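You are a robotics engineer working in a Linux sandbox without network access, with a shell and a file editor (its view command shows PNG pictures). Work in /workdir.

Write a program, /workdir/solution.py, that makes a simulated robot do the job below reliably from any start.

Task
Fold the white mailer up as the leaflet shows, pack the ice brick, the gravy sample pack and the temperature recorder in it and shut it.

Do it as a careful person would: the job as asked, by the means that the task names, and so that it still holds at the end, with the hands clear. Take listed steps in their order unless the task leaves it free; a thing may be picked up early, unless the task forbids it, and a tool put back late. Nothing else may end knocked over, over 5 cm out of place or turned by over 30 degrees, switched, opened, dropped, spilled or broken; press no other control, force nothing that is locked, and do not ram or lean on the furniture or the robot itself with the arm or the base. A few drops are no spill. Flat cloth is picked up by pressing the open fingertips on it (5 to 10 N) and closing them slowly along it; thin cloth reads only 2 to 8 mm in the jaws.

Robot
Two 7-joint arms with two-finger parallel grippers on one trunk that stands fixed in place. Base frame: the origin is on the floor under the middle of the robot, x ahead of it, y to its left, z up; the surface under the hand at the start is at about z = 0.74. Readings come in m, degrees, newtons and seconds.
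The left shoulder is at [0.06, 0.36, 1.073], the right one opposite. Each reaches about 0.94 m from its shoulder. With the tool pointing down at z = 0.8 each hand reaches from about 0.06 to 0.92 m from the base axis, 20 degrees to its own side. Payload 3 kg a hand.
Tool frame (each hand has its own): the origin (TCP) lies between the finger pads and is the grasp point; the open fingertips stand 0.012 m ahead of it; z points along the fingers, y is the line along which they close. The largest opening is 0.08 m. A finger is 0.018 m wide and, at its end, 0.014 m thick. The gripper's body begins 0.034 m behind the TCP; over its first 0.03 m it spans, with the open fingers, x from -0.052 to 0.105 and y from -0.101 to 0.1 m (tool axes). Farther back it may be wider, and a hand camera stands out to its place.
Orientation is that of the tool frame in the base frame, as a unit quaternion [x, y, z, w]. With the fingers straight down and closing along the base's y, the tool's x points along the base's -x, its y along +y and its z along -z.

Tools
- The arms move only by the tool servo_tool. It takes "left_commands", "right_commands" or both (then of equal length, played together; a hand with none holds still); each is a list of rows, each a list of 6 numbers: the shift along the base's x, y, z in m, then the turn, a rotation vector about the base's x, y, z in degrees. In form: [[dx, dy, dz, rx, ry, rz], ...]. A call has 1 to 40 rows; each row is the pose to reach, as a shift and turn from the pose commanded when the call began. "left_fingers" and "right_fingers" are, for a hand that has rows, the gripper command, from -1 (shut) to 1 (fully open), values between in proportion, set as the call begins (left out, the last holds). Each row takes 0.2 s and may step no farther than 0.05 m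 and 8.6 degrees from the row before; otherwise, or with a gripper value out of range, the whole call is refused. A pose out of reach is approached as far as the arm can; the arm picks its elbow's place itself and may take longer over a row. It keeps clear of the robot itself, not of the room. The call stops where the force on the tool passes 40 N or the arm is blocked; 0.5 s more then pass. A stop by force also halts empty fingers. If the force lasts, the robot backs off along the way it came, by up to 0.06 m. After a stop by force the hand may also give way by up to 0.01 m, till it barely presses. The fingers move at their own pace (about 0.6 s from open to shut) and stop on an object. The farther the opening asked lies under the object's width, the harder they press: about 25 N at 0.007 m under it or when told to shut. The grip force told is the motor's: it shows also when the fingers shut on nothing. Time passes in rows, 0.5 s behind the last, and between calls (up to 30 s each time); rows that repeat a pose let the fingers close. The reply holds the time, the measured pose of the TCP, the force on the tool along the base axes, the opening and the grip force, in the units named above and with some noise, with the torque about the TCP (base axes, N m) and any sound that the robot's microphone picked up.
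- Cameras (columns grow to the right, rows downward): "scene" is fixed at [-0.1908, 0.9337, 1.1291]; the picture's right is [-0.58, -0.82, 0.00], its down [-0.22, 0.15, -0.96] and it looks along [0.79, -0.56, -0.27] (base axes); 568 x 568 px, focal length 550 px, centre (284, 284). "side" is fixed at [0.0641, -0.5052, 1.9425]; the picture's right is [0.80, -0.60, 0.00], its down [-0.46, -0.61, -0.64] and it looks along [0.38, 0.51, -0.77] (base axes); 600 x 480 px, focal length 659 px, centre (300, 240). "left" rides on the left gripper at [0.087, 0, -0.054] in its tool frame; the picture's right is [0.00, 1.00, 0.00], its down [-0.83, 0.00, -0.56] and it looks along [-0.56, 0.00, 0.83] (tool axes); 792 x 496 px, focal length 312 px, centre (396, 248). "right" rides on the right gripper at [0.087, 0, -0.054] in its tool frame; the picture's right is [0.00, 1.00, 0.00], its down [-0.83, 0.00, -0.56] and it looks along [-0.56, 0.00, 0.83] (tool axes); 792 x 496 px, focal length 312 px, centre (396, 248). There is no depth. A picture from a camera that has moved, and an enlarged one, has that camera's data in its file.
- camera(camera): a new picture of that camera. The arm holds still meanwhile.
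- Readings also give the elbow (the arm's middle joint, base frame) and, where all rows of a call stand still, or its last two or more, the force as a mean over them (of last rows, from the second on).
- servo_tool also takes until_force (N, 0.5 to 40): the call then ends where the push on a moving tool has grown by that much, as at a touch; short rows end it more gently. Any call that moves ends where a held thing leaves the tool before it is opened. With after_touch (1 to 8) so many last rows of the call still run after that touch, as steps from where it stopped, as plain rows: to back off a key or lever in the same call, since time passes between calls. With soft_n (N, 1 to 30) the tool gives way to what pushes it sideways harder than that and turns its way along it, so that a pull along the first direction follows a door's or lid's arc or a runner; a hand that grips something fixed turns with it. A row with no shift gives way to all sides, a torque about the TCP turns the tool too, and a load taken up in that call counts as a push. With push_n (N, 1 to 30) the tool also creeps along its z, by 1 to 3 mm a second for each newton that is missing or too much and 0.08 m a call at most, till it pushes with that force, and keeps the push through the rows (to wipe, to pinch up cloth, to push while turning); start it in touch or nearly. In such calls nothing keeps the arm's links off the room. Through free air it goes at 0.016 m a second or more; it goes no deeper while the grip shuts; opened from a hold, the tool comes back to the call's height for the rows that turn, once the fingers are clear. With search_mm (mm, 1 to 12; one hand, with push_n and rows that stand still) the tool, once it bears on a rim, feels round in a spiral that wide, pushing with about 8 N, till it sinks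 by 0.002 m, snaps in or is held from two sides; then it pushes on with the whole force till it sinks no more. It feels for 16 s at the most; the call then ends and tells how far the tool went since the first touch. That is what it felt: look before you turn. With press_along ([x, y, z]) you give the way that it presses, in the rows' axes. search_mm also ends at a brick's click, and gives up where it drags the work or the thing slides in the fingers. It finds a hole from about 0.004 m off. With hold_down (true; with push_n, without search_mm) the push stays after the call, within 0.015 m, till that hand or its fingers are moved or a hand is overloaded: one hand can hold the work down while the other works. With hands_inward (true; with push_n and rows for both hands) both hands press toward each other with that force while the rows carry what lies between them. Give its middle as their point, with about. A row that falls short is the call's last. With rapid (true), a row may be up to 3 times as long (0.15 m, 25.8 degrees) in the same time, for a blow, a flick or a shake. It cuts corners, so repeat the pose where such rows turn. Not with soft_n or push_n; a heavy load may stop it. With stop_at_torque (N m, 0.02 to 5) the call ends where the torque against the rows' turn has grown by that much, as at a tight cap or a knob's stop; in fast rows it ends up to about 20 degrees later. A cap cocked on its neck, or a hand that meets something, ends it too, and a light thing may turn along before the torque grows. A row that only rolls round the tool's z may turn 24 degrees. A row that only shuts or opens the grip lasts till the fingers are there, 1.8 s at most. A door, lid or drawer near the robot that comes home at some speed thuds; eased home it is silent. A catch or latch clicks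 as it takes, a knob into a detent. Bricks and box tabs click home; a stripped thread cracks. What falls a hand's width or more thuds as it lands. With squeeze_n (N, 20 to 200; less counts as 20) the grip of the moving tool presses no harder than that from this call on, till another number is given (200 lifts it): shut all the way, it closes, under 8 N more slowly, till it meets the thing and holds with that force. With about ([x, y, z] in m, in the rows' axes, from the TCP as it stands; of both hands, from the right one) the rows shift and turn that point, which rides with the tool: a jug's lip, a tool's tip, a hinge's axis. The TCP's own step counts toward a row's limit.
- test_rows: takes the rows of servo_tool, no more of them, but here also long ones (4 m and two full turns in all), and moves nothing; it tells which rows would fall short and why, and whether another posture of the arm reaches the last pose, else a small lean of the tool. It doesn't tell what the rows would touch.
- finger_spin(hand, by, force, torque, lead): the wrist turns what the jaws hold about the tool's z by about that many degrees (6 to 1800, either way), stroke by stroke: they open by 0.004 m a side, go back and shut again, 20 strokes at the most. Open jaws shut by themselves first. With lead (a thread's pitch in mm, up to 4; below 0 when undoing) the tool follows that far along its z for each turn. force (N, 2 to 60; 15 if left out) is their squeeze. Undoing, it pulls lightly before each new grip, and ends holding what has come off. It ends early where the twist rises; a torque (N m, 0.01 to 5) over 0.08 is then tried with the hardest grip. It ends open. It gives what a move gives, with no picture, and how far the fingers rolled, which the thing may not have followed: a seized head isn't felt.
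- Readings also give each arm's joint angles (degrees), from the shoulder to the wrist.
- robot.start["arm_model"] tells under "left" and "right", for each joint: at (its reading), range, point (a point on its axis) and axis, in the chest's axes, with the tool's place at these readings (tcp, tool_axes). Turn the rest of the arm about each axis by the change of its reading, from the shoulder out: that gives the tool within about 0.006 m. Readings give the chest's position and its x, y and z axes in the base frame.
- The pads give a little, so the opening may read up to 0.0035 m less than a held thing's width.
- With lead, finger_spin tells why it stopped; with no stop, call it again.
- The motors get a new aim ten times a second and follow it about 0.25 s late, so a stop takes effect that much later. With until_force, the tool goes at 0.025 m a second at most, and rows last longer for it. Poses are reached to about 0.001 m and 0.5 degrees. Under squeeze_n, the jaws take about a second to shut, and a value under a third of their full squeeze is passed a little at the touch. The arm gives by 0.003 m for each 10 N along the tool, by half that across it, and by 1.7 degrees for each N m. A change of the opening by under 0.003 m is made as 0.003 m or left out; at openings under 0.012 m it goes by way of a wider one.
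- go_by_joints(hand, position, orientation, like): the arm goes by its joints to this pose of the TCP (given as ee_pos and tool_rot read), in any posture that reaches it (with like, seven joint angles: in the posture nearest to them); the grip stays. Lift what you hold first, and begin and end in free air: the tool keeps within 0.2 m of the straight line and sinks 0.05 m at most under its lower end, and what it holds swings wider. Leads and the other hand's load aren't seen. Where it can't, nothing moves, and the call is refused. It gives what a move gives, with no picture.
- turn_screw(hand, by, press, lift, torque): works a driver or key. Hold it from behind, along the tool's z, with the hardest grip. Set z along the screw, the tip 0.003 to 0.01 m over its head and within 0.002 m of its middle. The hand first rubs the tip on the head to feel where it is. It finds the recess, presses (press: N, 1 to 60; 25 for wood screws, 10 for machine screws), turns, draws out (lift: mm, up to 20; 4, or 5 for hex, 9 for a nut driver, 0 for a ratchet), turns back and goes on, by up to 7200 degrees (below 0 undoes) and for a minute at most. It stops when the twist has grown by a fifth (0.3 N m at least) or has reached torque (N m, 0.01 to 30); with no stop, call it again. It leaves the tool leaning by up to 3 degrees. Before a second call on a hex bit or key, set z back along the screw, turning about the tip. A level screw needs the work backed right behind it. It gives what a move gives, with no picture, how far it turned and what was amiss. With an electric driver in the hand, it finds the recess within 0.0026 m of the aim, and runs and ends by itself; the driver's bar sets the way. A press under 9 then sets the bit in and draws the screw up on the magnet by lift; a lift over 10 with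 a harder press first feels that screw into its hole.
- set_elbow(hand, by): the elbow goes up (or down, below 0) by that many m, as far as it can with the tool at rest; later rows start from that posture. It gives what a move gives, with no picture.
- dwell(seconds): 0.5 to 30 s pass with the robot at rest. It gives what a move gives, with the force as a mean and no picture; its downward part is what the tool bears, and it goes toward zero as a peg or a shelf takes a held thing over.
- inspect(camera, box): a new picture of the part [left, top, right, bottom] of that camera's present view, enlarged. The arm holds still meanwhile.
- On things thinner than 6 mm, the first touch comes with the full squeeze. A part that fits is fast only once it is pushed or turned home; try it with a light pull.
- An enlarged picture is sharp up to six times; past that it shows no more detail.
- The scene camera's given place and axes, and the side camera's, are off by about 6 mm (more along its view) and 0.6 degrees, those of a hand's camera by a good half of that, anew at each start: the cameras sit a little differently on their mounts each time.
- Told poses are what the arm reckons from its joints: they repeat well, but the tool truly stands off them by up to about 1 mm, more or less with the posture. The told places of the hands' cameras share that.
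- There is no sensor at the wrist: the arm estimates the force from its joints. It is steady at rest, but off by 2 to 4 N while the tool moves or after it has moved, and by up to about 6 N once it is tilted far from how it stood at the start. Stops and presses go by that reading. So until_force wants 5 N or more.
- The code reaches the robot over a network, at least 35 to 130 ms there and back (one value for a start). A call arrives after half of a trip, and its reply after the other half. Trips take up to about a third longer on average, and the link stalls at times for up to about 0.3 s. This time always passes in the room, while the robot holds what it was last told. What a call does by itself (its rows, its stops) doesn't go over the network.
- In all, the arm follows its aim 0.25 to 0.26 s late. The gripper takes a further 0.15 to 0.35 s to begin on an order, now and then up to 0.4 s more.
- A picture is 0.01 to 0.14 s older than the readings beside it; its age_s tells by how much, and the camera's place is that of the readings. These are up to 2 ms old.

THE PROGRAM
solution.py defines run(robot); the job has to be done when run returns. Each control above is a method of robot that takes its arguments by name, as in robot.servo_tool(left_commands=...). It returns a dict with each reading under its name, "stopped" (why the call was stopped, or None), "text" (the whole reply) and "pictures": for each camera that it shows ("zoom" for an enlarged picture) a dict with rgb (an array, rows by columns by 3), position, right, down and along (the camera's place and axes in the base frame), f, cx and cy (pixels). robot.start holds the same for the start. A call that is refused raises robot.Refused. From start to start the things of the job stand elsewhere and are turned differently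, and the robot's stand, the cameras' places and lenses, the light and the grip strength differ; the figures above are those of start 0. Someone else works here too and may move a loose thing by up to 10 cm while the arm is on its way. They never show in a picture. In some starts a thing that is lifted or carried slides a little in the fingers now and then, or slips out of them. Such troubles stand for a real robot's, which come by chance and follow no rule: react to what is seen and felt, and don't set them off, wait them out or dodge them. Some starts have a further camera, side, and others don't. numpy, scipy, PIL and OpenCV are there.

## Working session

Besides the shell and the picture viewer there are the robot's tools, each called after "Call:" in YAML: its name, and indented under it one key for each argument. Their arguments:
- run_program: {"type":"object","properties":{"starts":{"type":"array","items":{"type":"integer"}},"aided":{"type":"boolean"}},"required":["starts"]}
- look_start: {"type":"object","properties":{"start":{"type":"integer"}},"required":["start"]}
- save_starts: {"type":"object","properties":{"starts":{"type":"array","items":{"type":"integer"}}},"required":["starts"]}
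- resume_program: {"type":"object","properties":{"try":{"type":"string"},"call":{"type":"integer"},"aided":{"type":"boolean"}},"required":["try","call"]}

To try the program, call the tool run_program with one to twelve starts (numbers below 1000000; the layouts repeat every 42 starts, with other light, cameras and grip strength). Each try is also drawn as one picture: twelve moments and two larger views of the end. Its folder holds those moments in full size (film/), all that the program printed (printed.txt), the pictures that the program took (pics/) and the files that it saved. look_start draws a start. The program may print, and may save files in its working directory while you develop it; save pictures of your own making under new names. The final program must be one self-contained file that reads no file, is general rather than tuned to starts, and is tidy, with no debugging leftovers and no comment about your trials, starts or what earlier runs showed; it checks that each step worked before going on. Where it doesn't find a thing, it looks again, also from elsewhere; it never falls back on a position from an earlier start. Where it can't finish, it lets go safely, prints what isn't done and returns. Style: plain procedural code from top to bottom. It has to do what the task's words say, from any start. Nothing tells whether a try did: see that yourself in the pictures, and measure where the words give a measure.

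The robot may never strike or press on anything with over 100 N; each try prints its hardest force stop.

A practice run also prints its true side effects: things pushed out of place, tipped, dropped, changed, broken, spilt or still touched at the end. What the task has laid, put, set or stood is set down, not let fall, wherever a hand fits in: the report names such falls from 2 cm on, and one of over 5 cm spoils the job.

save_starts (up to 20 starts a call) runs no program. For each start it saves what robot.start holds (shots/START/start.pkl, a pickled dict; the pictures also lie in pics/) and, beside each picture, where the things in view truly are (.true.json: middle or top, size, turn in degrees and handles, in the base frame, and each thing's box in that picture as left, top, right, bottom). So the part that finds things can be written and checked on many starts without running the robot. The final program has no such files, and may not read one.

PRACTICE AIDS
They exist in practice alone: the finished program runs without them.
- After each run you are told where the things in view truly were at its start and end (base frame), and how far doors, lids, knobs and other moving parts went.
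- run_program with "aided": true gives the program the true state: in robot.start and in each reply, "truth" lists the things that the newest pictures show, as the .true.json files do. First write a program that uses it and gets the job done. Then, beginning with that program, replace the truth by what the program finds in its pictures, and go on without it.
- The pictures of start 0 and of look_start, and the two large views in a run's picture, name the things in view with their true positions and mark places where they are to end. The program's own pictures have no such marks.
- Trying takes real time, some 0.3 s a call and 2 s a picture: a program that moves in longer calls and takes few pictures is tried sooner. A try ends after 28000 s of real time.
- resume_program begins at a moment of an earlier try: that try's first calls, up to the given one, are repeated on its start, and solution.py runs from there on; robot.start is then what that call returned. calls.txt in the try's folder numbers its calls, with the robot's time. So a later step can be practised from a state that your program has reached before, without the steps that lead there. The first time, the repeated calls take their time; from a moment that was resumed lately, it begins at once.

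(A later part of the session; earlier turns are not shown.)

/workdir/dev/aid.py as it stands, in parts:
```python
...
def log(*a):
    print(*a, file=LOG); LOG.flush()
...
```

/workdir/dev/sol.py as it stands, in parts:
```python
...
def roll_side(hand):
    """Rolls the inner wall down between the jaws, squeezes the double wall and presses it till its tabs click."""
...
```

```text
truly, parts that move: white mailer right back ear turns from 90 (shut) to 0 (open) degrees: 0 at the start, -57.7 to 134.3 on the way, 89.5 at the end; white mailer back wall turns from 90 (shut) to 0 (open) degrees: -0 at the start, -0 to 155.9 on the way, 91 at the end; white mailer right lid wing turns from 90 (shut) to 0 (open) degrees: 0 at the start, -3.9 to 156.6 on the way, 93.2 at the end; white mailer right outer wall turns from 90 (shut) to 0 (open) degrees: -0 at the start, -3.6 to 90.4 on the way, 89.6 at the end; white mailer lid turns from 90 (shut) to 0 (open) degrees: -0 at the start, -1.4 to 91.3 on the way, 91.3 at the end; white mailer right wall top turns from 90 (shut) to 0 (open) degrees: 0 at the start, 0 to 99.5 on the way, 88 at the end; white mailer right inner wall turns from 90 (shut) to 0 (open) degrees: 0 at the start, 0 to 110.7 on the way, 91.4 at the end; white mailer right front ear turns from 90 (shut) to 0 (open) degrees: -0 at the start, -0 to 146.8 on the way, 89.5 at the end
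The mailer is folded, packed and shut.

start 5: the program ran to its end; ended at 695 s after 304 calls; force stops 4, the hardest at 43 N; side effects: none; picture: runs/078_start5/film.png
truly, at the start (base frame, m): white mailer middle [0.47, 0.168, 0.741], turned -79.0 degrees; ice brick middle [0.391, -0.245, 0.748], turned 51.0 degrees; white mailer inside top [0.474, 0.169, 0.743], turned -79.0 degrees; gravy sample pack middle [0.512, -0.143, 0.748], turned 165.0 degrees; temperature recorder middle [0.649, -0.168, 0.748], turned 138.0 degrees; white mailer back wall middle [0.562, 0.186, 0.741], turned to -0.0 degrees (shut 90.0, open 0.0); white mailer lid middle [0.652, 0.204, 0.741], turned to -0.0 degrees (shut 90.0, open 0.0); white mailer left back ear middle [0.538, 0.305, 0.741], turned to 0.0 degrees (shut 90.0, open 0.0); white mailer right back ear middle [0.584, 0.067, 0.741], turned to 0.0 degrees (shut 90.0, open 0.0); white mailer left lid wing middle [0.631, 0.314, 0.741], turned to 0.0 degrees (shut 90.0, open 0.0); white mailer right lid wing middle [0.674, 0.093, 0.741], turned to 0.0 degrees (shut 90.0, open 0.0); white mailer left outer wall middle [0.445, 0.299, 0.741], turned to -0.0 degrees (shut 90.0, open 0.0); white mailer right outer wall middle [0.496, 0.038, 0.741], turned to -0.0 degrees (shut 90.0, open 0.0); white mailer tuck flap middle [0.739, 0.221, 0.741], turned to -0.0 degrees (shut 90.0, open 0.0); white mailer front wall middle [0.379, 0.15, 0.741], turned to 0.0 degrees (shut 90.0, open 0.0); white mailer left wall top middle [0.438, 0.336, 0.741], turned to 0.0 degrees (shut 90.0, open 0.0)
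truly, at the end (base frame, m): white mailer middle [0.506, 0.21, 0.747], turned -163.0 degrees; ice brick middle [0.381, -0.25, 0.748], turned 0.0 degrees; white mailer inside top [0.507, 0.206, 0.748], turned -163.0 degrees; gravy sample pack middle [0.74, -0.249, 0.748], turned 180.0 degrees; temperature recorder middle [0.6, -0.249, 0.748], turned -180.0 degrees; white mailer front wall middle [0.482, 0.283, 0.776], turned to 59.5 degrees (shut 90.0, open 0.0); white mailer left front ear middle [0.598, 0.318, 0.78], turned to -0.0 degrees (shut 90.0, open 0.0); white mailer right front ear middle [0.367, 0.247, 0.77], turned to -0.7 degrees (shut 90.0, open 0.0); white mailer left outer wall middle [0.633, 0.249, 0.746], turned to -9.1 degrees (shut 90.0, open 0.0); white mailer back wall middle [0.526, 0.141, 0.779], turned to 68.3 degrees (shut 90.0, open 0.0); white mailer left wall top middle [0.669, 0.26, 0.742], turned to -1.3 degrees (shut 90.0, open 0.0); white mailer left back ear middle [0.642, 0.177, 0.782], turned to -0.4 degrees (shut 90.0, open 0.0); white mailer right outer wall middle [0.379, 0.171, 0.742], turned to 1.5 degrees (shut 90.0, open 0.0); white mailer left inner wall middle [0.704, 0.271, 0.742], turned to 9.2 degrees (shut 90.0, open 0.0); white mailer lid middle [0.545, 0.075, 0.822], turned to -57.1 degrees (shut 90.0, open 0.0); white mailer right wall top middle [0.343, 0.16, 0.742], turned to 0.4 degrees (shut 90.0, open 0.0)
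truly, parts that move: white mailer back wall turns from 90 (shut) to 0 (open) degrees: -0 at the start, -0 to 141.9 on the way, 68.3 at the end; white mailer lid turns from 90 (shut) to 0 (open) degrees: -0 at the start, -112.4 to 0.6 on the way, -57.1 at the end; white mailer left back ear turns from 90 (shut) to 0 (open) degrees: 0 at the start, -12 to 0.3 on the way, -0.4 at the end; white mailer right back ear turns from 90 (shut) to 0 (open) degrees: 0 at the start, -0.5 to 0.1 on the way, -0.4 at the end; white mailer left lid wing turns from 90 (shut) to 0 (open) degrees: 0 at the start, 0 to 0.3 on the way, 0.2 at the end; white mailer right lid wing turns from 90 (shut) to 0 (open) degrees: 0 at the start, 0 to 0.2 on the way, 0.1 at the end; white mailer left outer wall turns from 90 (shut) to 0 (open) degrees: -0 at the start, -15.8 to 0.4 on the way, -9.1 at the end; white mailer right outer wall turns from 90 (shut) to 0 (open) degrees: -0 at the start, -0.1 to 2.1 on the way, 1.5 at the end
Setback: the fingers met something over the temperature recorder
Setback: stopped in row 14 (right hand): the force on the tool passed its limit at 43 N (the readings are from after the stop); the commanded pose is now the measured one
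Setback: stopped in row 15 (left hand): the force on the tool passed its limit at 40 N (the readings are from after the stop); the commanded pose is now the measured one
Setback: stopped in row 16 (left hand): the force on the tool passed its limit at 40 N (the readings are from after the stop); the commanded pose is now the measured one
Stopped: three attempts failed. Not done: the back wall, the right ears, the left ears, the left outer wall, the right outer wall, the right inner wall, the left inner wall, standing the tray for packing, packing the ice brick, packing the gravy sample pack, packing the temperature recorder, the tuck flap, the right wing, the left wing, shutting the lid.

start 6: the program ran to its end; ended at 1248 s after 488 calls; force stops 0; side effects: none; picture: runs/078_start6/film.png
truly, at the start (base frame, m): white mailer middle [0.548, 0.261, 0.741], turned -130.0 degrees; ice brick middle [0.489, -0.002, 0.748], turned 37.0 degrees; white mailer inside top [0.551, 0.258, 0.743], turned -130.0 degrees; gravy sample pack middle [0.466, -0.153, 0.748], turned 33.0 degrees; temperature recorder middle [0.707, -0.08, 0.748], turned 12.0 degrees; white mailer back wall middle [0.619, 0.201, 0.741], turned to -0.0 degrees (shut 90.0, open 0.0); white mailer front wall middle [0.476, 0.321, 0.741], turned to 0.0 degrees (shut 90.0, open 0.0); white mailer left outer wall middle [0.633, 0.363, 0.741], turned to -0.0 degrees (shut 90.0, open 0.0); white mailer left back ear middle [0.696, 0.294, 0.741], turned to 0.0 degrees (shut 90.0, open 0.0); white mailer left front ear middle [0.556, 0.413, 0.741], turned to -0.0 degrees (shut 90.0, open 0.0); white mailer left wall top middle [0.658, 0.391, 0.741], turned to 0.0 degrees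 (shut 90.0, open 0.0); white mailer right outer wall middle [0.462, 0.159, 0.741], turned to -0.0 degrees (shut 90.0, open 0.0); white mailer left inner wall middle [0.682, 0.42, 0.741], turned to 0.0 degrees (shut 90.0, open 0.0); white mailer right back ear middle [0.54, 0.109, 0.741], turned to 0.0 degrees (shut 90.0, open 0.0); white mailer right front ear middle [0.399, 0.228, 0.741], turned to -0.0 degrees (shut 90.0, open 0.0); white mailer lid middle [0.689, 0.141, 0.741], turned to -0.0 degrees (shut 90.0, open 0.0)
truly, at the end (base frame, m): white mailer middle [0.549, 0.083, 0.741], turned -91.0 degrees; ice brick middle [0.551, 0.11, 0.751], turned 0.0 degrees; white mailer inside top [0.553, 0.083, 0.743], turned -91.0 degrees; gravy sample pack middle [0.551, 0.056, 0.751], turned -2.0 degrees; temperature recorder middle [0.553, 0.083, 0.768], turned -1.0 degrees; white mailer left wall top middle [0.551, 0.178, 0.811], turned to 89.2 degrees (shut 90.0, open 0.0); white mailer left front ear middle [0.518, 0.179, 0.775], turned to 89.5 degrees (shut 90.0, open 0.0); white mailer left outer wall middle [0.551, 0.181, 0.776], turned to 89.6 degrees (shut 90.0, open 0.0); white mailer left lid wing middle [0.552, 0.169, 0.782], turned to 92.5 degrees (shut 90.0, open 0.0); white mailer left inner wall middle [0.551, 0.174, 0.777], turned to 90.2 degrees (shut 90.0, open 0.0); white mailer left back ear middle [0.583, 0.177, 0.774], turned to 89.5 degrees (shut 90.0, open 0.0); white mailer lid middle [0.549, 0.083, 0.808], turned to 91.4 degrees (shut 90.0, open 0.0); white mailer front wall middle [0.49, 0.084, 0.776], turned to 89.4 degrees (shut 90.0, open 0.0); white mailer tuck flap middle [0.493, 0.084, 0.775], turned to 88.3 degrees (shut 90.0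, open 0.0)
truly, parts that move: white mailer back wall turns from 90 (shut) to 0 (open) degrees: -0 at the start, -0 to 155.3 on the way, 90.9 at the end; white mailer front wall turns from 90 (shut) to 0 (open) degrees: 0 at the start, 0 to 108.4 on the way, 89.4 at the end; white mailer left outer wall turns from 90 (shut) to 0 (open) degrees: -0 at the start, -0.7 to 90.4 on the way, 89.6 at the end; white mailer left back ear turns from 90 (shut) to 0 (open) degrees: 0 at the start, -55.7 to 137.2 on the way, 89.5 at the end; white mailer left front ear turns from 90 (shut) to 0 (open) degrees: -0 at the start, -0 to 145.9 on the way, 89.5 at the end; white mailer left wall top turns from 90 (shut) to 0 (open) degrees: 0 at the start, -0.5 to 99.7 on the way, 89.2 at the end; white mailer right outer wall turns from 90 (shut) to 0 (open) degrees: -0 at the start, -4 to 90.4 on the way, 89.6 at the end; white mailer left inner wall turns from 90 (shut) to 0 (open) degrees: 0 at the start, 0 to 105.9 on the way, 90.2 at the end
Setback: the fingers met something over the gravy sample pack
The mailer is folded, packed and shut.

start 8: the program ran to its end; ended at 1156 s after 457 calls; force stops 0; side effects: none; picture: runs/078_start8/film.png
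truly, at the start (base frame, m): white mailer middle [0.508, 0.188, 0.741], turned -62.0 degrees; ice brick middle [0.442, -0.203, 0.748], turned -98.0 degrees; white mailer inside top [0.512, 0.19, 0.743], turned -62.0 degrees; gravy sample pack middle [0.568, -0.113, 0.748], turned 99.0 degrees; temperature recorder middle [0.416, -0.053, 0.748], turned 66.0 degrees; white mailer back wall middle [0.591, 0.232, 0.741], turned to -0.0 degrees (shut 90.0, open 0.0); white mailer left back ear middle [0.532, 0.338, 0.741], turned to 0.0 degrees (shut 90.0, open 0.0); white mailer lid middle [0.672, 0.276, 0.741], turned to -0.0 degrees (shut 90.0, open 0.0); white mailer left lid wing middle [0.618, 0.375, 0.741], turned to 0.0 degrees (shut 90.0, open 0.0); white mailer left outer wall middle [0.445, 0.305, 0.741], turned to -0.0 degrees (shut 90.0, open 0.0); white mailer right inner wall middle [0.608, 0.005, 0.741], turned to 0.0 degrees (shut 90.0, open 0.0); white mailer left wall top middle [0.427, 0.338, 0.741], turned to 0.0 degrees (shut 90.0, open 0.0); white mailer tuck flap middle [0.749, 0.318, 0.741], turned to -0.0 degrees (shut 90.0, open 0.0); white mailer right back ear middle [0.647, 0.125, 0.741], turned to 0.0 degrees (shut 90.0, open 0.0); white mailer right lid wing middle [0.725, 0.177, 0.741], turned to 0.0 degrees (shut 90.0, open 0.0); white mailer right front ear middle [0.485, 0.037, 0.741], turned to -0.0 degrees (shut 90.0, open 0.0)
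truly, at the end (base frame, m): white mailer middle [0.549, 0.08, 0.741], turned -90.0 degrees; ice brick middle [0.551, 0.108, 0.751], turned 180.0 degrees; white mailer inside top [0.553, 0.08, 0.743], turned -90.0 degrees; gravy sample pack middle [0.552, 0.053, 0.751], turned -1.0 degrees; temperature recorder middle [0.552, 0.08, 0.768], turned 0.0 degrees; white mailer left wall top middle [0.549, 0.175, 0.811], turned to 88.7 degrees (shut 90.0, open 0.0); white mailer left front ear middle [0.516, 0.175, 0.775], turned to 89.5 degrees (shut 90.0, open 0.0); white mailer left outer wall middle [0.549, 0.178, 0.776], turned to 89.6 degrees (shut 90.0, open 0.0); white mailer left inner wall middle [0.549, 0.171, 0.777], turned to 90.7 degrees (shut 90.0, open 0.0); white mailer left lid wing middle [0.551, 0.165, 0.783], turned to 94.5 degrees (shut 90.0, open 0.0); white mailer left back ear middle [0.581, 0.175, 0.774], turned to 89.5 degrees (shut 90.0, open 0.0); white mailer lid middle [0.549, 0.08, 0.808], turned to 91.5 degrees (shut 90.0, open 0.0); white mailer front wall middle [0.489, 0.08, 0.776], turned to 89.4 degrees (shut 90.0, open 0.0); white mailer tuck flap middle [0.493, 0.08, 0.775], turned to 88.1 degrees (shut 90.0, open 0.0)
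truly, parts that move: white mailer back wall turns from 90 (shut) to 0 (open) degrees: -0 at the start, -0 to 154.7 on the way, 90.8 at the end; white mailer left back ear turns from 90 (shut) to 0 (open) degrees: 0 at the start, -53.7 to 136.5 on the way, 89.5 at the end; white mailer lid turns from 90 (shut) to 0 (open) degrees: -0 at the start, -0.9 to 91.5 on the way, 91.5 at the end; white mailer left lid wing turns from 90 (shut) to 0 (open) degrees: 0 at the start, 0 to 158.5 on the way, 94.5 at the end; white mailer left outer wall turns from 90 (shut) to 0 (open) degrees: -0 at the start, -0.8 to 90.4 on the way, 89.6 at the end; white mailer right inner wall turns from 90 (shut) to 0 (open) degrees: 0 at the start, 0 to 109.9 on the way, 91.5 at the end; white mailer left wall top turns from 90 (shut) to 0 (open) degrees: 0 at the start, -0.4 to 99.6 on the way, 88.7 at the end; white mailer tuck flap turns from 90 (shut) to 0 (open) degrees: -0 at the start, -0.7 to 113.6 on the way, 88.1 at the end
The mailer is folded, packed and shut.

start 9: the program ran to its end; ended at 1264 s after 473 calls; force stops 0; side effects: none; picture: runs/078_start9/film.png
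truly, at the start (base frame, m): white mailer middle [0.588, 0.178, 0.741], turned -137.0 degrees; ice brick middle [0.463, -0.301, 0.748], turned -46.0 degrees; white mailer inside top [0.59, 0.175, 0.743], turned -137.0 degrees; gravy sample pack middle [0.546, -0.176, 0.748], turned 0.0 degrees; temperature recorder middle [0.638, -0.132, 0.748], turned -98.0 degrees; white mailer left outer wall middle [0.685, 0.269, 0.741], turned to -0.0 degrees (shut 90.0, open 0.0); white mailer left front ear middle [0.613, 0.328, 0.741], turned to -0.0 degrees (shut 90.0, open 0.0); white mailer left wall top middle [0.712, 0.295, 0.741], turned to 0.0 degrees (shut 90.0, open 0.0); white mailer front wall middle [0.524, 0.246, 0.741], turned to 0.0 degrees (shut 90.0, open 0.0); white mailer left inner wall middle [0.74, 0.32, 0.741], turned to 0.0 degrees (shut 90.0, open 0.0); white mailer left back ear middle [0.739, 0.194, 0.741], turned to 0.0 degrees (shut 90.0, open 0.0); white mailer back wall middle [0.652, 0.11, 0.741], turned to -0.0 degrees (shut 90.0, open 0.0); white mailer right front ear middle [0.436, 0.162, 0.741], turned to -0.0 degrees (shut 90.0, open 0.0); white mailer left lid wing middle [0.797, 0.119, 0.741], turned to 0.0 degrees (shut 90.0, open 0.0); white mailer right outer wall middle [0.491, 0.087, 0.741], turned to -0.0 degrees (shut 90.0, open 0.0); white mailer lid middle [0.715, 0.043, 0.741], turned to -0.0 degrees (shut 90.0, open 0.0)
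truly, at the end (base frame, m): white mailer middle [0.547, 0.082, 0.741], turned -90.0 degrees; ice brick middle [0.55, 0.11, 0.751], turned 1.0 degrees; white mailer inside top [0.551, 0.082, 0.743], turned -90.0 degrees; gravy sample pack middle [0.549, 0.056, 0.751], turned 0.0 degrees; temperature recorder middle [0.549, 0.085, 0.768], turned -179.0 degrees; white mailer left wall top middle [0.548, 0.177, 0.811], turned to 87.5 degrees (shut 90.0, open 0.0); white mailer left front ear middle [0.515, 0.177, 0.775], turned to 89.5 degrees (shut 90.0, open 0.0); white mailer left outer wall middle [0.548, 0.181, 0.776], turned to 89.6 degrees (shut 90.0, open 0.0); white mailer left inner wall middle [0.548, 0.173, 0.777], turned to 91.9 degrees (shut 90.0, open 0.0); white mailer left lid wing middle [0.549, 0.168, 0.783], turned to 93.4 degrees (shut 90.0, open 0.0); white mailer left back ear middle [0.58, 0.177, 0.774], turned to 89.5 degrees (shut 90.0, open 0.0); white mailer lid middle [0.548, 0.082, 0.808], turned to 91.5 degrees (shut 90.0, open 0.0); white mailer front wall middle [0.488, 0.082, 0.776], turned to 89.5 degrees (shut 90.0, open 0.0); white mailer tuck flap middle [0.491, 0.082, 0.775], turned to 88.1 degrees (shut 90.0, open 0.0); white mailer back wall middle [0.606, 0.082, 0.776], turned to 90.8 degrees (shut 90.0, open 0.0)
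truly, parts that move: white mailer left outer wall turns from 90 (shut) to 0 (open) degrees: -0 at the start, -0.6 to 90.4 on the way, 89.6 at the end; white mailer left front ear turns from 90 (shut) to 0 (open) degrees: -0 at the start, -0 to 143.1 on the way, 89.5 at the end; white mailer left wall top turns from 90 (shut) to 0 (open) degrees: 0 at the start, -0.5 to 99.6 on the way, 87.5 at the end; white mailer front wall turns from 90 (shut) to 0 (open) degrees: 0 at the start, 0 to 108.2 on the way, 89.5 at the end; white mailer left inner wall turns from 90 (shut) to 0 (open) degrees: 0 at the start, 0 to 109.7 on the way, 91.9 at the end; white mailer left back ear turns from 90 (shut) to 0 (open) degrees: 0 at the start, -55.5 to 135.3 on the way, 89.5 at the end; white mailer back wall turns from 90 (shut) to 0 (open) degrees: -0 at the start, -0 to 155.2 on the way, 90.8 at the end; white mailer right front ear turns from 90 (shut) to 0 (open) degrees: -0 at the start, -0 to 144.8 on the way, 89.5 at the end
Stopped: three attempts failed. Not done: shutting the lid.

start 11: the program ran to its end; ended at 1124 s after 448 calls; force stops 0; side effects: none; picture: runs/078_start11/film.png
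truly, at the start (base frame, m): white mailer middle [0.537, 0.253, 0.741], turned -96.0 degrees; ice brick middle [0.465, -0.156, 0.748], turned -47.0 degrees; white mailer inside top [0.54, 0.253, 0.743], turned -96.0 degrees; gravy sample pack middle [0.397, 0.034, 0.748], turned 104.0 degrees; temperature recorder middle [0.639, -0.116, 0.748], turned -93.0 degrees; white mailer front wall middle [0.444, 0.264, 0.741], turned to 0.0 degrees (shut 90.0, open 0.0); white mailer left front ear middle [0.458, 0.384, 0.741], turned to -0.0 degrees (shut 90.0, open 0.0); white mailer left outer wall middle [0.551, 0.385, 0.741], turned to -0.0 degrees (shut 90.0, open 0.0); white mailer left wall top middle [0.555, 0.423, 0.741], turned to 0.0 degrees (shut 90.0, open 0.0); white mailer back wall middle [0.63, 0.243, 0.741], turned to -0.0 degrees (shut 90.0, open 0.0); white mailer right front ear middle [0.431, 0.143, 0.741], turned to -0.0 degrees (shut 90.0, open 0.0); white mailer left back ear middle [0.642, 0.364, 0.741], turned to 0.0 degrees (shut 90.0, open 0.0); white mailer left inner wall middle [0.56, 0.46, 0.741], turned to 0.0 degrees (shut 90.0, open 0.0); white mailer right outer wall middle [0.522, 0.121, 0.741], turned to -0.0 degrees (shut 90.0, open 0.0); white mailer right wall top middle [0.518, 0.083, 0.741], turned to 0.0 degrees (shut 90.0, open 0.0); white mailer right back ear middle [0.615, 0.122, 0.741], turned to 0.0 degrees (shut 90.0, open 0.0)
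truly, at the end (base frame, m): white mailer middle [0.555, 0.084, 0.741], turned -92.0 degrees; ice brick middle [0.558, 0.113, 0.751], turned 0.0 degrees; white mailer inside top [0.559, 0.083, 0.743], turned -92.0 degrees; gravy sample pack middle [0.557, 0.057, 0.751], turned -2.0 degrees; temperature recorder middle [0.558, 0.083, 0.768], turned 179.0 degrees; white mailer left wall top middle [0.558, 0.179, 0.811], turned to 89.0 degrees (shut 90.0, open 0.0); white mailer left front ear middle [0.525, 0.18, 0.775], turned to 89.5 degrees (shut 90.0, open 0.0); white mailer left outer wall middle [0.558, 0.182, 0.776], turned to 89.6 degrees (shut 90.0, open 0.0); white mailer left lid wing middle [0.559, 0.169, 0.782], turned to 92.4 degrees (shut 90.0, open 0.0); white mailer left inner wall middle [0.558, 0.175, 0.777], turned to 90.4 degrees (shut 90.0, open 0.0); white mailer left back ear middle [0.59, 0.178, 0.774], turned to 89.5 degrees (shut 90.0, open 0.0); white mailer lid middle [0.555, 0.084, 0.808], turned to 91.3 degrees (shut 90.0, open 0.0); white mailer front wall middle [0.496, 0.085, 0.776], turned to 89.3 degrees (shut 90.0, open 0.0); white mailer tuck flap middle [0.499, 0.085, 0.775], turned to 88.3 degrees (shut 90.0, open 0.0)
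truly, parts that move: white mailer front wall turns from 90 (shut) to 0 (open) degrees: 0 at the start, 0 to 108.8 on the way, 89.3 at the end; white mailer left front ear turns from 90 (shut) to 0 (open) degrees: -0 at the start, -0 to 146.6 on the way, 89.5 at the end; white mailer left outer wall turns from 90 (shut) to 0 (open) degrees: -0 at the start, -0.7 to 90.4 on the way, 89.6 at the end; white mailer left wall top turns from 90 (shut) to 0 (open) degrees: 0 at the start, -0.5 to 99.6 on the way, 89 at the end; white mailer back wall turns from 90 (shut) to 0 (open) degrees: -0 at the start, -0 to 155.4 on the way, 91 at the end; white mailer right front ear turns from 90 (shut) to 0 (open) degrees: -0 at the start, -0 to 144.9 on the way, 89.5 at the end; white mailer left back ear turns from 90 (shut) to 0 (open) degrees: 0 at the start, -56.2 to 140.3 on the way, 89.5 at the end; white mailer left inner wall turns from 90 (shut) to 0 (open) degrees: 0 at the start, 0 to 106.2 on the way, 90.4 at the end
The mailer is folded, packed and shut.

start 13: the program ran to its end; ended at 872 s after 358 calls; force stops 0; side effects: sample box on the floor; picture: runs/078_start13/film.png
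truly, at the start (base frame, m): white mailer middle [0.509, 0.205, 0.741], turned -91.0 degrees; ice brick middle [0.441, -0.219, 0.748], turned 154.0 degrees; white mailer inside top [0.513, 0.205, 0.743], turned -91.0 degrees; gravy sample pack middle [0.604, -0.243, 0.748], turned 106.0 degrees; temperature recorder middle [0.697, -0.028, 0.748], turned -155.0 degrees; white mailer left back ear middle [0.604, 0.324, 0.741], turned to 0.0 degrees (shut 90.0, open 0.0); white mailer left outer wall middle [0.512, 0.338, 0.741], turned to -0.0 degrees (shut 90.0, open 0.0); white mailer left wall top middle [0.512, 0.376, 0.741], turned to 0.0 degrees (shut 90.0, open 0.0); white mailer left lid wing middle [0.697, 0.314, 0.741], turned to 0.0 degrees (shut 90.0, open 0.0); white mailer left inner wall middle [0.513, 0.413, 0.741], turned to 0.0 degrees (shut 90.0, open 0.0); white mailer back wall middle [0.603, 0.203, 0.741], turned to -0.0 degrees (shut 90.0, open 0.0); white mailer lid middle [0.695, 0.201, 0.741], turned to -0.0 degrees (shut 90.0, open 0.0); white mailer right inner wall middle [0.505, -0.003, 0.741], turned to 0.0 degrees (shut 90.0, open 0.0); white mailer left front ear middle [0.419, 0.328, 0.741], turned to -0.0 degrees (shut 90.0, open 0.0); white mailer right wall top middle [0.506, 0.034, 0.741], turned to 0.0 degrees (shut 90.0, open 0.0); white mailer front wall middle [0.416, 0.207, 0.741], turned to 0.0 degrees (shut 90.0, open 0.0)
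truly, at the end (base frame, m): white mailer middle [0.376, -0.161, 0.001], turned 102.0 degrees; ice brick middle [0.397, -0.25, 0.748], turned -180.0 degrees; white mailer inside top [0.372, -0.162, 0.003], turned 102.0 degrees; gravy sample pack middle [0.579, -0.25, 0.748], turned 0.0 degrees; temperature recorder middle [0.72, -0.25, 0.748], turned 180.0 degrees
truly, parts that move: white mailer left back ear turns from 90 (shut) to 0 (open) degrees: 0 at the start, -51.5 to 136.9 on the way, 89.8 at the end; white mailer left outer wall turns from 90 (shut) to 0 (open) degrees: -0 at the start, -0.8 to 90.4 on the way, 89.6 at the end; white mailer left wall top turns from 90 (shut) to 0 (open) degrees: 0 at the start, -0.4 to 99.7 on the way, 88.9 at the end; white mailer left lid wing turns from 90 (shut) to 0 (open) degrees: 0 at the start, 0 to 17.2 on the way, 3.8 at the end; white mailer left inner wall turns from 90 (shut) to 0 (open) degrees: 0 at the start, 0 to 108.5 on the way, 90.6 at the end; white mailer back wall turns from 90 (shut) to 0 (open) degrees: -0 at the start, -0 to 154 on the way, 89.5 at the end; white mailer lid turns from 90 (shut) to 0 (open) degrees: -0 at the start, -1.6 to 2.5 on the way, -1.5 at the end; white mailer right inner wall turns from 90 (shut) to 0 (open) degrees: 0 at the start, 0 to 107.3 on the way, 91 at the end
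Setback: the mailer is not to be made out
Setback: the mailer is not to be made out
Setback: the mailer is not to be made out
Stopped: three attempts failed. Not done: standing the tray for packing, packing the ice brick, packing the gravy sample pack, packing the temperature recorder, the tuck flap, the right wing, the left wing, shutting the lid.

start 14: the program ran to its end; ended at 1375 s after 518 calls; force stops 1, the hardest at 40 N; side effects: none; picture: runs/078_start14/film.png
truly, at the start (base frame, m): white mailer middle [0.574, 0.244, 0.741], turned 19.0 degrees; ice brick middle [0.367, -0.027, 0.748], turned -167.0 degrees; white mailer inside top [0.573, 0.248, 0.743], turned 19.0 degrees; gravy sample pack middle [0.491, 0.004, 0.748], turned 164.0 degrees; temperature recorder middle [0.655, 0.025, 0.748], turned 20.0 degrees; white mailer back wall middle [0.544, 0.333, 0.741], turned to -0.0 degrees (shut 90.0, open 0.0); white mailer lid middle [0.515, 0.42, 0.741], turned to -0.0 degrees (shut 90.0, open 0.0); white mailer right back ear middle [0.66, 0.37, 0.741], turned to 0.0 degrees (shut 90.0, open 0.0); white mailer left back ear middle [0.43, 0.293, 0.741], turned to 0.0 degrees (shut 90.0, open 0.0); white mailer right outer wall middle [0.7, 0.286, 0.741], turned to -0.0 degrees (shut 90.0, open 0.0); white mailer right lid wing middle [0.622, 0.456, 0.741], turned to 0.0 degrees (shut 90.0, open 0.0); white mailer left lid wing middle [0.408, 0.384, 0.741], turned to 0.0 degrees (shut 90.0, open 0.0); white mailer left outer wall middle [0.448, 0.202, 0.741], turned to -0.0 degrees (shut 90.0, open 0.0); white mailer front wall middle [0.604, 0.156, 0.741], turned to 0.0 degrees (shut 90.0, open 0.0); white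 mailer right wall top middle [0.736, 0.298, 0.741], turned to 0.0 degrees (shut 90.0, open 0.0); white mailer left wall top middle [0.412, 0.19, 0.741], turned to 0.0 degrees (shut 90.0, open 0.0)
truly, at the end (base frame, m): white mailer middle [0.551, 0.08, 0.741], turned -91.0 degrees; ice brick middle [0.554, 0.11, 0.751], turned 179.0 degrees; white mailer inside top [0.555, 0.08, 0.743], turned -91.0 degrees; gravy sample pack middle [0.554, 0.052, 0.751], turned 179.0 degrees; temperature recorder middle [0.555, 0.082, 0.768], turned -1.0 degrees; white mailer left wall top middle [0.553, 0.175, 0.811], turned to 86.2 degrees (shut 90.0, open 0.0); white mailer left front ear middle [0.52, 0.176, 0.775], turned to 89.5 degrees (shut 90.0, open 0.0); white mailer left outer wall middle [0.553, 0.179, 0.776], turned to 89.6 degrees (shut 90.0, open 0.0); white mailer left inner wall middle [0.553, 0.171, 0.777], turned to 93.2 degrees (shut 90.0, open 0.0); white mailer left lid wing middle [0.554, 0.166, 0.783], turned to 92.9 degrees (shut 90.0, open 0.0); white mailer left back ear middle [0.585, 0.175, 0.774], turned to 89.5 degrees (shut 90.0, open 0.0); white mailer lid middle [0.552, 0.08, 0.808], turned to 91.5 degrees (shut 90.0, open 0.0); white mailer front wall middle [0.492, 0.081, 0.776], turned to 89.4 degrees (shut 90.0, open 0.0); white mailer tuck flap middle [0.495, 0.081, 0.775], turned to 88.1 degrees (shut 90.0, open 0.0)
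truly, parts that move: white mailer back wall turns from 90 (shut) to 0 (open) degrees: -0 at the start, -0 to 155.5 on the way, 90.8 at the end; white mailer lid turns from 90 (shut) to 0 (open) degrees: -0 at the start, -1.1 to 91.5 on the way, 91.5 at the end; white mailer right back ear turns from 90 (shut) to 0 (open) degrees: 0 at the start, -56.6 to 134.5 on the way, 89.5 at the end; white mailer left back ear turns from 90 (shut) to 0 (open) degrees: 0 at the start, -56.6 to 140.7 on the way, 89.5 at the end; white mailer right outer wall turns from 90 (shut) to 0 (open) degrees: -0 at the start, -3.4 to 90.4 on the way, 89.6 at the end; white mailer right lid wing turns from 90 (shut) to 0 (open) degrees: 0 at the start, -11.4 to 157.7 on the way, 93.7 at the end; white mailer left lid wing turns from 90 (shut) to 0 (open) degrees: 0 at the start, 0 to 156.3 on the way, 92.9 at the end; white mailer left outer wall turns from 90 (shut) to 0 (open) degrees: -0 at the start, -0.8 to 90.4 on the way, 89.6 at the end
Setback: stopped in row 3 (left hand): the force on the tool passed its limit at 40 N (the readings are from after the stop); the commanded pose is now the measured one
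Stopped: three attempts failed. Not done: shutting the lid.

start 15: the program ran to its end; ended at 1256 s after 486 calls; force stops 0; side effects: none; picture: runs/078_start15/film.png
truly, at the start (base frame, m): white mailer middle [0.535, 0.204, 0.741], turned -102.0 degrees; ice brick middle [0.819, -0.145, 0.748], turned -64.0 degrees; white mailer inside top [0.539, 0.203, 0.743], turned -102.0 degrees; gravy sample pack middle [0.634, -0.209, 0.748], turned -178.0 degrees; temperature recorder middle [0.493, -0.128, 0.748], turned -150.0 degrees; white mailer front wall middle [0.444, 0.223, 0.741], turned to 0.0 degrees (shut 90.0, open 0.0); white mailer back wall middle [0.627, 0.185, 0.741], turned to -0.0 degrees (shut 90.0, open 0.0); white mailer right front ear middle [0.42, 0.104, 0.741], turned to -0.0 degrees (shut 90.0, open 0.0); white mailer right outer wall middle [0.508, 0.074, 0.741], turned to -0.0 degrees (shut 90.0, open 0.0); white mailer left front ear middle [0.47, 0.342, 0.741], turned to -0.0 degrees (shut 90.0, open 0.0); white mailer left outer wall middle [0.563, 0.334, 0.741], turned to -0.0 degrees (shut 90.0, open 0.0); white mailer right wall top middle [0.5, 0.037, 0.741], turned to 0.0 degrees (shut 90.0, open 0.0); white mailer right back ear middle [0.601, 0.066, 0.741], turned to 0.0 degrees (shut 90.0, open 0.0); white mailer left back ear middle [0.65, 0.304, 0.741], turned to 0.0 degrees (shut 90.0, open 0.0); white mailer left wall top middle [0.57, 0.371, 0.741], turned to 0.0 degrees (shut 90.0, open 0.0); white mailer right inner wall middle [0.493, 0.0, 0.741], turned to 0.0 degrees (shut 90.0, open 0.0)
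truly, at the end (base frame, m): white mailer middle [0.552, 0.084, 0.741], turned -90.0 degrees; ice brick middle [0.554, 0.115, 0.751], turned -180.0 degrees; white mailer inside top [0.556, 0.084, 0.743], turned -90.0 degrees; gravy sample pack middle [0.556, 0.058, 0.751], turned -179.0 degrees; temperature recorder middle [0.555, 0.086, 0.768], turned -180.0 degrees; white mailer left wall top middle [0.551, 0.179, 0.811], turned to 88.9 degrees (shut 90.0, open 0.0); white mailer left front ear middle [0.518, 0.179, 0.775], turned to 89.5 degrees (shut 90.0, open 0.0); white mailer left outer wall middle [0.551, 0.183, 0.776], turned to 89.6 degrees (shut 90.0, open 0.0); white mailer left inner wall middle [0.551, 0.175, 0.777], turned to 90.5 degrees (shut 90.0, open 0.0); white mailer left lid wing middle [0.553, 0.17, 0.783], turned to 92.9 degrees (shut 90.0, open 0.0); white mailer left back ear middle [0.583, 0.179, 0.774], turned to 89.5 degrees (shut 90.0, open 0.0); white mailer lid middle [0.552, 0.084, 0.808], turned to 91.5 degrees (shut 90.0, open 0.0); white mailer front wall middle [0.492, 0.084, 0.776], turned to 89.4 degrees (shut 90.0, open 0.0); white mailer tuck flap middle [0.495, 0.084, 0.775], turned to 88.1 degrees (shut 90.0, open 0.0)
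truly, parts that move: white mailer front wall turns from 90 (shut) to 0 (open) degrees: 0 at the start, 0 to 108.9 on the way, 89.4 at the end; white mailer back wall turns from 90 (shut) to 0 (open) degrees: -0 at the start, -0 to 155.6 on the way, 90.8 at the end; white mailer right front ear turns from 90 (shut) to 0 (open) degrees: -0 at the start, -0 to 143.9 on the way, 89.5 at the end; white mailer right outer wall turns from 90 (shut) to 0 (open) degrees: -0 at the start, -3.1 to 90.4 on the way, 89.6 at the end; white mailer left front ear turns from 90 (shut) to 0 (open) degrees: -0 at the start, -0 to 145.2 on the way, 89.5 at the end; white mailer left outer wall turns from 90 (shut) to 0 (open) degrees: -0 at the start, -0.6 to 90.4 on the way, 89.6 at the end; white mailer right wall top turns from 90 (shut) to 0 (open) degrees: 0 at the start, -0.1 to 99.4 on the way, 88.7 at the end; white mailer right back ear turns from 90 (shut) to 0 (open) degrees: 0 at the start, -56.7 to 134.8 on the way, 89.5 at the end
Stopped: three attempts failed. Not done: shutting the lid.

start 16: the program ran to its end; ended at 1328 s after 530 calls; force stops 0; side effects: none; picture: runs/078_start16/film.png
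truly, at the start (base frame, m): white mailer middle [0.473, 0.165, 0.741], turned -113.0 degrees; ice brick middle [0.36, -0.176, 0.748], turned -118.0 degrees; white mailer inside top [0.477, 0.163, 0.743], turned -113.0 degrees; gravy sample pack middle [0.526, -0.186, 0.748], turned 18.0 degrees; temperature recorder middle [0.501, -0.056, 0.748], turned 27.0 degrees; white mailer left outer wall middle [0.526, 0.287, 0.741], turned to -0.0 degrees (shut 90.0, open 0.0); white mailer left front ear middle [0.437, 0.313, 0.741], turned to -0.0 degrees (shut 90.0, open 0.0); white mailer left wall top middle [0.541, 0.321, 0.741], turned to 0.0 degrees (shut 90.0, open 0.0); white mailer front wall middle [0.388, 0.202, 0.741], turned to 0.0 degrees (shut 90.0, open 0.0); white mailer left back ear middle [0.606, 0.239, 0.741], turned to 0.0 degrees (shut 90.0, open 0.0); white mailer left inner wall middle [0.556, 0.356, 0.741], turned to 0.0 degrees (shut 90.0, open 0.0); white mailer back wall middle [0.559, 0.127, 0.741], turned to -0.0 degrees (shut 90.0, open 0.0); white mailer right lid wing middle [0.599, -0.013, 0.741], turned to 0.0 degrees (shut 90.0, open 0.0); white mailer right back ear middle [0.509, 0.017, 0.741], turned to 0.0 degrees (shut 90.0, open 0.0); white mailer right inner wall middle [0.39, -0.026, 0.741], turned to 0.0 degrees (shut 90.0, open 0.0); white mailer right front ear middle [0.34, 0.09, 0.741], turned to -0.0 degrees (shut 90.0, open 0.0)
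truly, at the end (base frame, m): white mailer middle [0.537, 0.082, 0.741], turned -90.0 degrees; ice brick middle [0.539, 0.113, 0.751], turned 180.0 degrees; white mailer inside top [0.541, 0.082, 0.743], turned -90.0 degrees; gravy sample pack middle [0.54, 0.058, 0.751], turned 0.0 degrees; temperature recorder middle [0.541, 0.086, 0.768], turned -1.0 degrees; white mailer left wall top middle [0.537, 0.177, 0.811], turned to 88.4 degrees (shut 90.0, open 0.0); white mailer left front ear middle [0.504, 0.178, 0.775], turned to 89.5 degrees (shut 90.0, open 0.0); white mailer left outer wall middle [0.537, 0.181, 0.776], turned to 89.6 degrees (shut 90.0, open 0.0); white mailer left lid wing middle [0.539, 0.168, 0.782], turned to 92.8 degrees (shut 90.0, open 0.0); white mailer left inner wall middle [0.537, 0.174, 0.777], turned to 91.0 degrees (shut 90.0, open 0.0); white mailer left back ear middle [0.569, 0.177, 0.774], turned to 89.5 degrees (shut 90.0, open 0.0); white mailer lid middle [0.537, 0.082, 0.808], turned to 91.5 degrees (shut 90.0, open 0.0); white mailer front wall middle [0.477, 0.083, 0.776], turned to 89.4 degrees (shut 90.0, open 0.0); white mailer tuck flap middle [0.481, 0.083, 0.775], turned to 88.1 degrees (shut 90.0, open 0.0); white mailer back wall middle [0.595, 0.082, 0.776], turned to 90.8 degrees (shut 90.0, open 0.0)
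truly, parts that move: white mailer left outer wall turns from 90 (shut) to 0 (open) degrees: -0 at the start, -0.8 to 90.4 on the way, 89.6 at the end; white mailer left front ear turns from 90 (shut) to 0 (open) degrees: -0 at the start, -0 to 146.9 on the way, 89.5 at the end; white mailer left wall top turns from 90 (shut) to 0 (open) degrees: 0 at the start, -0.5 to 99.7 on the way, 88.4 at the end; white mailer front wall turns from 90 (shut) to 0 (open) degrees: 0 at the start, 0 to 108.5 on the way, 89.4 at the end; white mailer left back ear turns from 90 (shut) to 0 (open) degrees: 0 at the start, -57.9 to 139.8 on the way, 89.5 at the end; white mailer left inner wall turns from 90 (shut) to 0 (open) degrees: 0 at the start, 0 to 107.3 on the way, 91 at the end; white mailer back wall turns from 90 (shut) to 0 (open) degrees: -0 at the start, -0 to 155.9 on the way, 90.8 at the end; white mailer right lid wing turns from 90 (shut) to 0 (open) degrees: 0 at the start, -4.4 to 158.2 on the way, 94.1 at the end
Setback: the fingers met something over the gravy sample pack
Setback: stopped in row 4 (right hand): the held thing left the tool; the commanded pose is now the measured one
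Stopped: three attempts failed. Not done: shutting the lid.
```

```bash
cd /workdir; cat > dev/brief.sh <<'EOF'
#!/bin/bash
# troubles only
for d in /workdir/runs/$1_*; do echo "--- $(basename $d) $(tail -1 $d/log.txt)"; awk '/^==/{st=$2" "$3} /VISIONFAIL|CHECK.*FAIL|WITHDRAW [^N]|^EXIT|^Trace|Error|!!|REFUSED|STOP.*limit|left the tool/{ if ($0 ~ /roll_side.*left the tool/) next; print "[" st "] " $0}' $d/log.txt | sed -E 's/ tilt0//; s/ moved\[[^]]*\]//; s/ j\[[^]]*\]//g; s/stopped in //; s/approached as far as the arm can: //' | cut -c1-${W:-170} | head -${N:-6}; done
EOF
chmod +x dev/brief.sh; dev/brief.sh 078
```

```text
--- 078_start1 END 266.4 156
[3 crease_back]  #79 173s servo pinch_front:958<hold_front:1009 l3 m[-65.5 73.7 58.9] F[-4.3 -0.1 8.9] g2.5/40 STOP row 3 (left hand): the force on the tool passed its li
[3 crease_back] WITHDRAW Setback('row 3 (left hand): the force on the tool passed its limit at 40 N (the readings are from after the stop); the commanded pose is now the 
[3 crease_back]  #84 180s servo release_front:973<withdraw:409 l5 m[-65.4 73.6 139.7] F[1.1 -0.4 -0.9] g79.9/0 !! left hand out of reach, row 4 (row 4: joint 6, 7 at its 
[3 crease_back]  #86 182s servo withdraw:415<withdraw:1629 l6 m[-67.8 71.9 144.9] F[-0.4 0.2 -0.4] g79.9/0 !! left hand out of reach, row 1 (row 1: joint 6, 7 at its end 
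[3 crease_back]  #88 185s servo withdraw:415<withdraw:1629 l6 m[-69.2 71. 150.5] F[0.2 0. 0. ] g79.9/0 !! left hand out of reach, row 1 (row 1: joint 6, 7 at its end (1 i
[3 crease_back]  #89 186s servo go_home:357<look:644 l10 m[-69.8 70.7 152.5] F[0.2 -0.7 -0.9] g79.9/0 !! left hand out of reach, row 1 (row 1: joint 6, 7 at its end (1 is
--- 078_start11 END 1123.8 448
--- 078_start13 END 871.6 358
[11 stand_for_packing] V r VISIONFAIL a0.03/220 6s at[545. 80.3 0.1] err[12. 162.3 9.1] tilt87 front=88/89
[11 stand_for_packing] V r VISIONFAIL a0.03/214 9s at[545. 80.3 0.1] err[12. 203.3 10.1] tilt86 front=88/89
[11 stand_for_packing] V r VISIONFAIL a0.07/234 7s at[545. 80.3 0.1] err[275. 311.3 -176.9] tilt120 front=88
[11 stand_for_packing] WITHDRAW Setback('the mailer is not to be made out')
[11 stand_for_packing] V l VISIONFAIL a0.03/220 6s at[545. 80.3 0.1] err[169. 241.3 168.1] front=88
[11 stand_for_packing] V l VISIONFAIL a0.04/217 8s at[545. 80.3 0.1] err[169. 241.3 168.1] front=88
--- 078_start14 END 1374.5 518
[10 roll_side]  #301 756s servo roll_side:1316 l6 m[-4.3 94.3 44.9] F[1.5 4.4 4.2] g9.0/44 STOP row 3 (left hand): the force on the tool passed its limit at 40 N (the rea
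[10 roll_side] WITHDRAW Setback('row 3 (left hand): the force on the tool passed its limit at 40 N (the readings are from after the stop); the commanded pose is now the m
[10 roll_side] CHECK side_is_locked FAILED
[15 fold_tuck] V r VISIONFAIL a0.63/170 12s at[549.2 79.8 -1.6] err[0.2 -0.2 -0.6] back=90/89 lid=0/0 Lw?=0/6
[18 shut_lid]  #475 1215s servo shut_lid:1452 r7 m[-38. -0.7 111.1] F[-1.4 0.6 -0.9] g42.1/0 STOP row 4 (right hand): the held thing left the tool; the commanded pose is 
[18 shut_lid] CHECK lid_is_shut FAILED
--- 078_start15 END 1256.2 486
[18 shut_lid] CHECK lid_is_shut FAILED
[18 shut_lid] CHECK lid_is_shut FAILED
[18 shut_lid] CHECK lid_is_shut FAILED
--- 078_start16 END 1328.2 530
[1 clear_table] WITHDRAW Setback('the fingers met something over the gravy sample pack')
[12 pack]  #344 821s servo pack:888 r4 m[-15.6 -291.8 48.7] F[0.8 -1.1 0.4] g44.0/0 STOP row 4 (right hand): the held thing left the tool; the commanded pose is now the m
[12 pack] WITHDRAW Setback('row 4 (right hand): the held thing left the tool; the commanded pose is now the measured one')
[12 pack] CHECK is_packed FAILED
[18 shut_lid] CHECK lid_is_shut FAILED
[18 shut_lid] CHECK lid_is_shut FAILED
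--- 078_start2 END 1175.9 468
[1 clear_table] WITHDRAW Setback('the fingers met something over the ice brick')
--- 078_start3 END 1086.4 427
--- 078_start5 END 695.2 304
[1 clear_table] WITHDRAW Setback('the fingers met something over the temperature recorder')
[4 fold_back]  #173 376s servo fold_back:1200 r20 m[44.6 44.4 93.3] F[-0.9 2.7 9.5] g49.9/0 STOP row 14 (right hand): the force on the tool passed its limit at 43 N (the 
[4 fold_back] WITHDRAW Setback('row 14 (right hand): the force on the tool passed its limit at 43 N (the readings are from after the stop); the commanded pose is now the 
[4 fold_back]  #176 381s servo go_home:357<withdraw:416 r26 m[95.1 40.5 252.6] F[-1. 2. 0.7] g49.9/0 STOP row 5 (left hand): the force on the tool passed its limit at 42 
[4 fold_back] V r VISIONFAIL a0.39/288 28s at[530.7 128. -65.3] err[-0.3 8. -2.3] tilt4 back=91/66 lid=0/-34 Lbe=-24 Rbe=-24/-0
[4 fold_back] CHECK back_is_up FAILED
--- 078_start6 END 1248.1 488
[9 roll_side] CHECK side_is_locked FAILED
[13 pack] WITHDRAW Setback('the fingers met something over the gravy sample pack')
[13 pack] CHECK is_packed FAILED
--- 078_start8 END 1156.0 457
--- 078_start9 END 1263.6 473
[15 fold_tuck] V r VISIONFAIL a0.63/171 8s at[547.1 81.2 -1. ] err[1.1 0.2 0. ] back=90/89 lid=0/0
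[18 shut_lid] CHECK lid_is_shut FAILED
[18 shut_lid] CHECK lid_is_shut FAILED
[18 shut_lid] CHECK lid_is_shut FAILED
```

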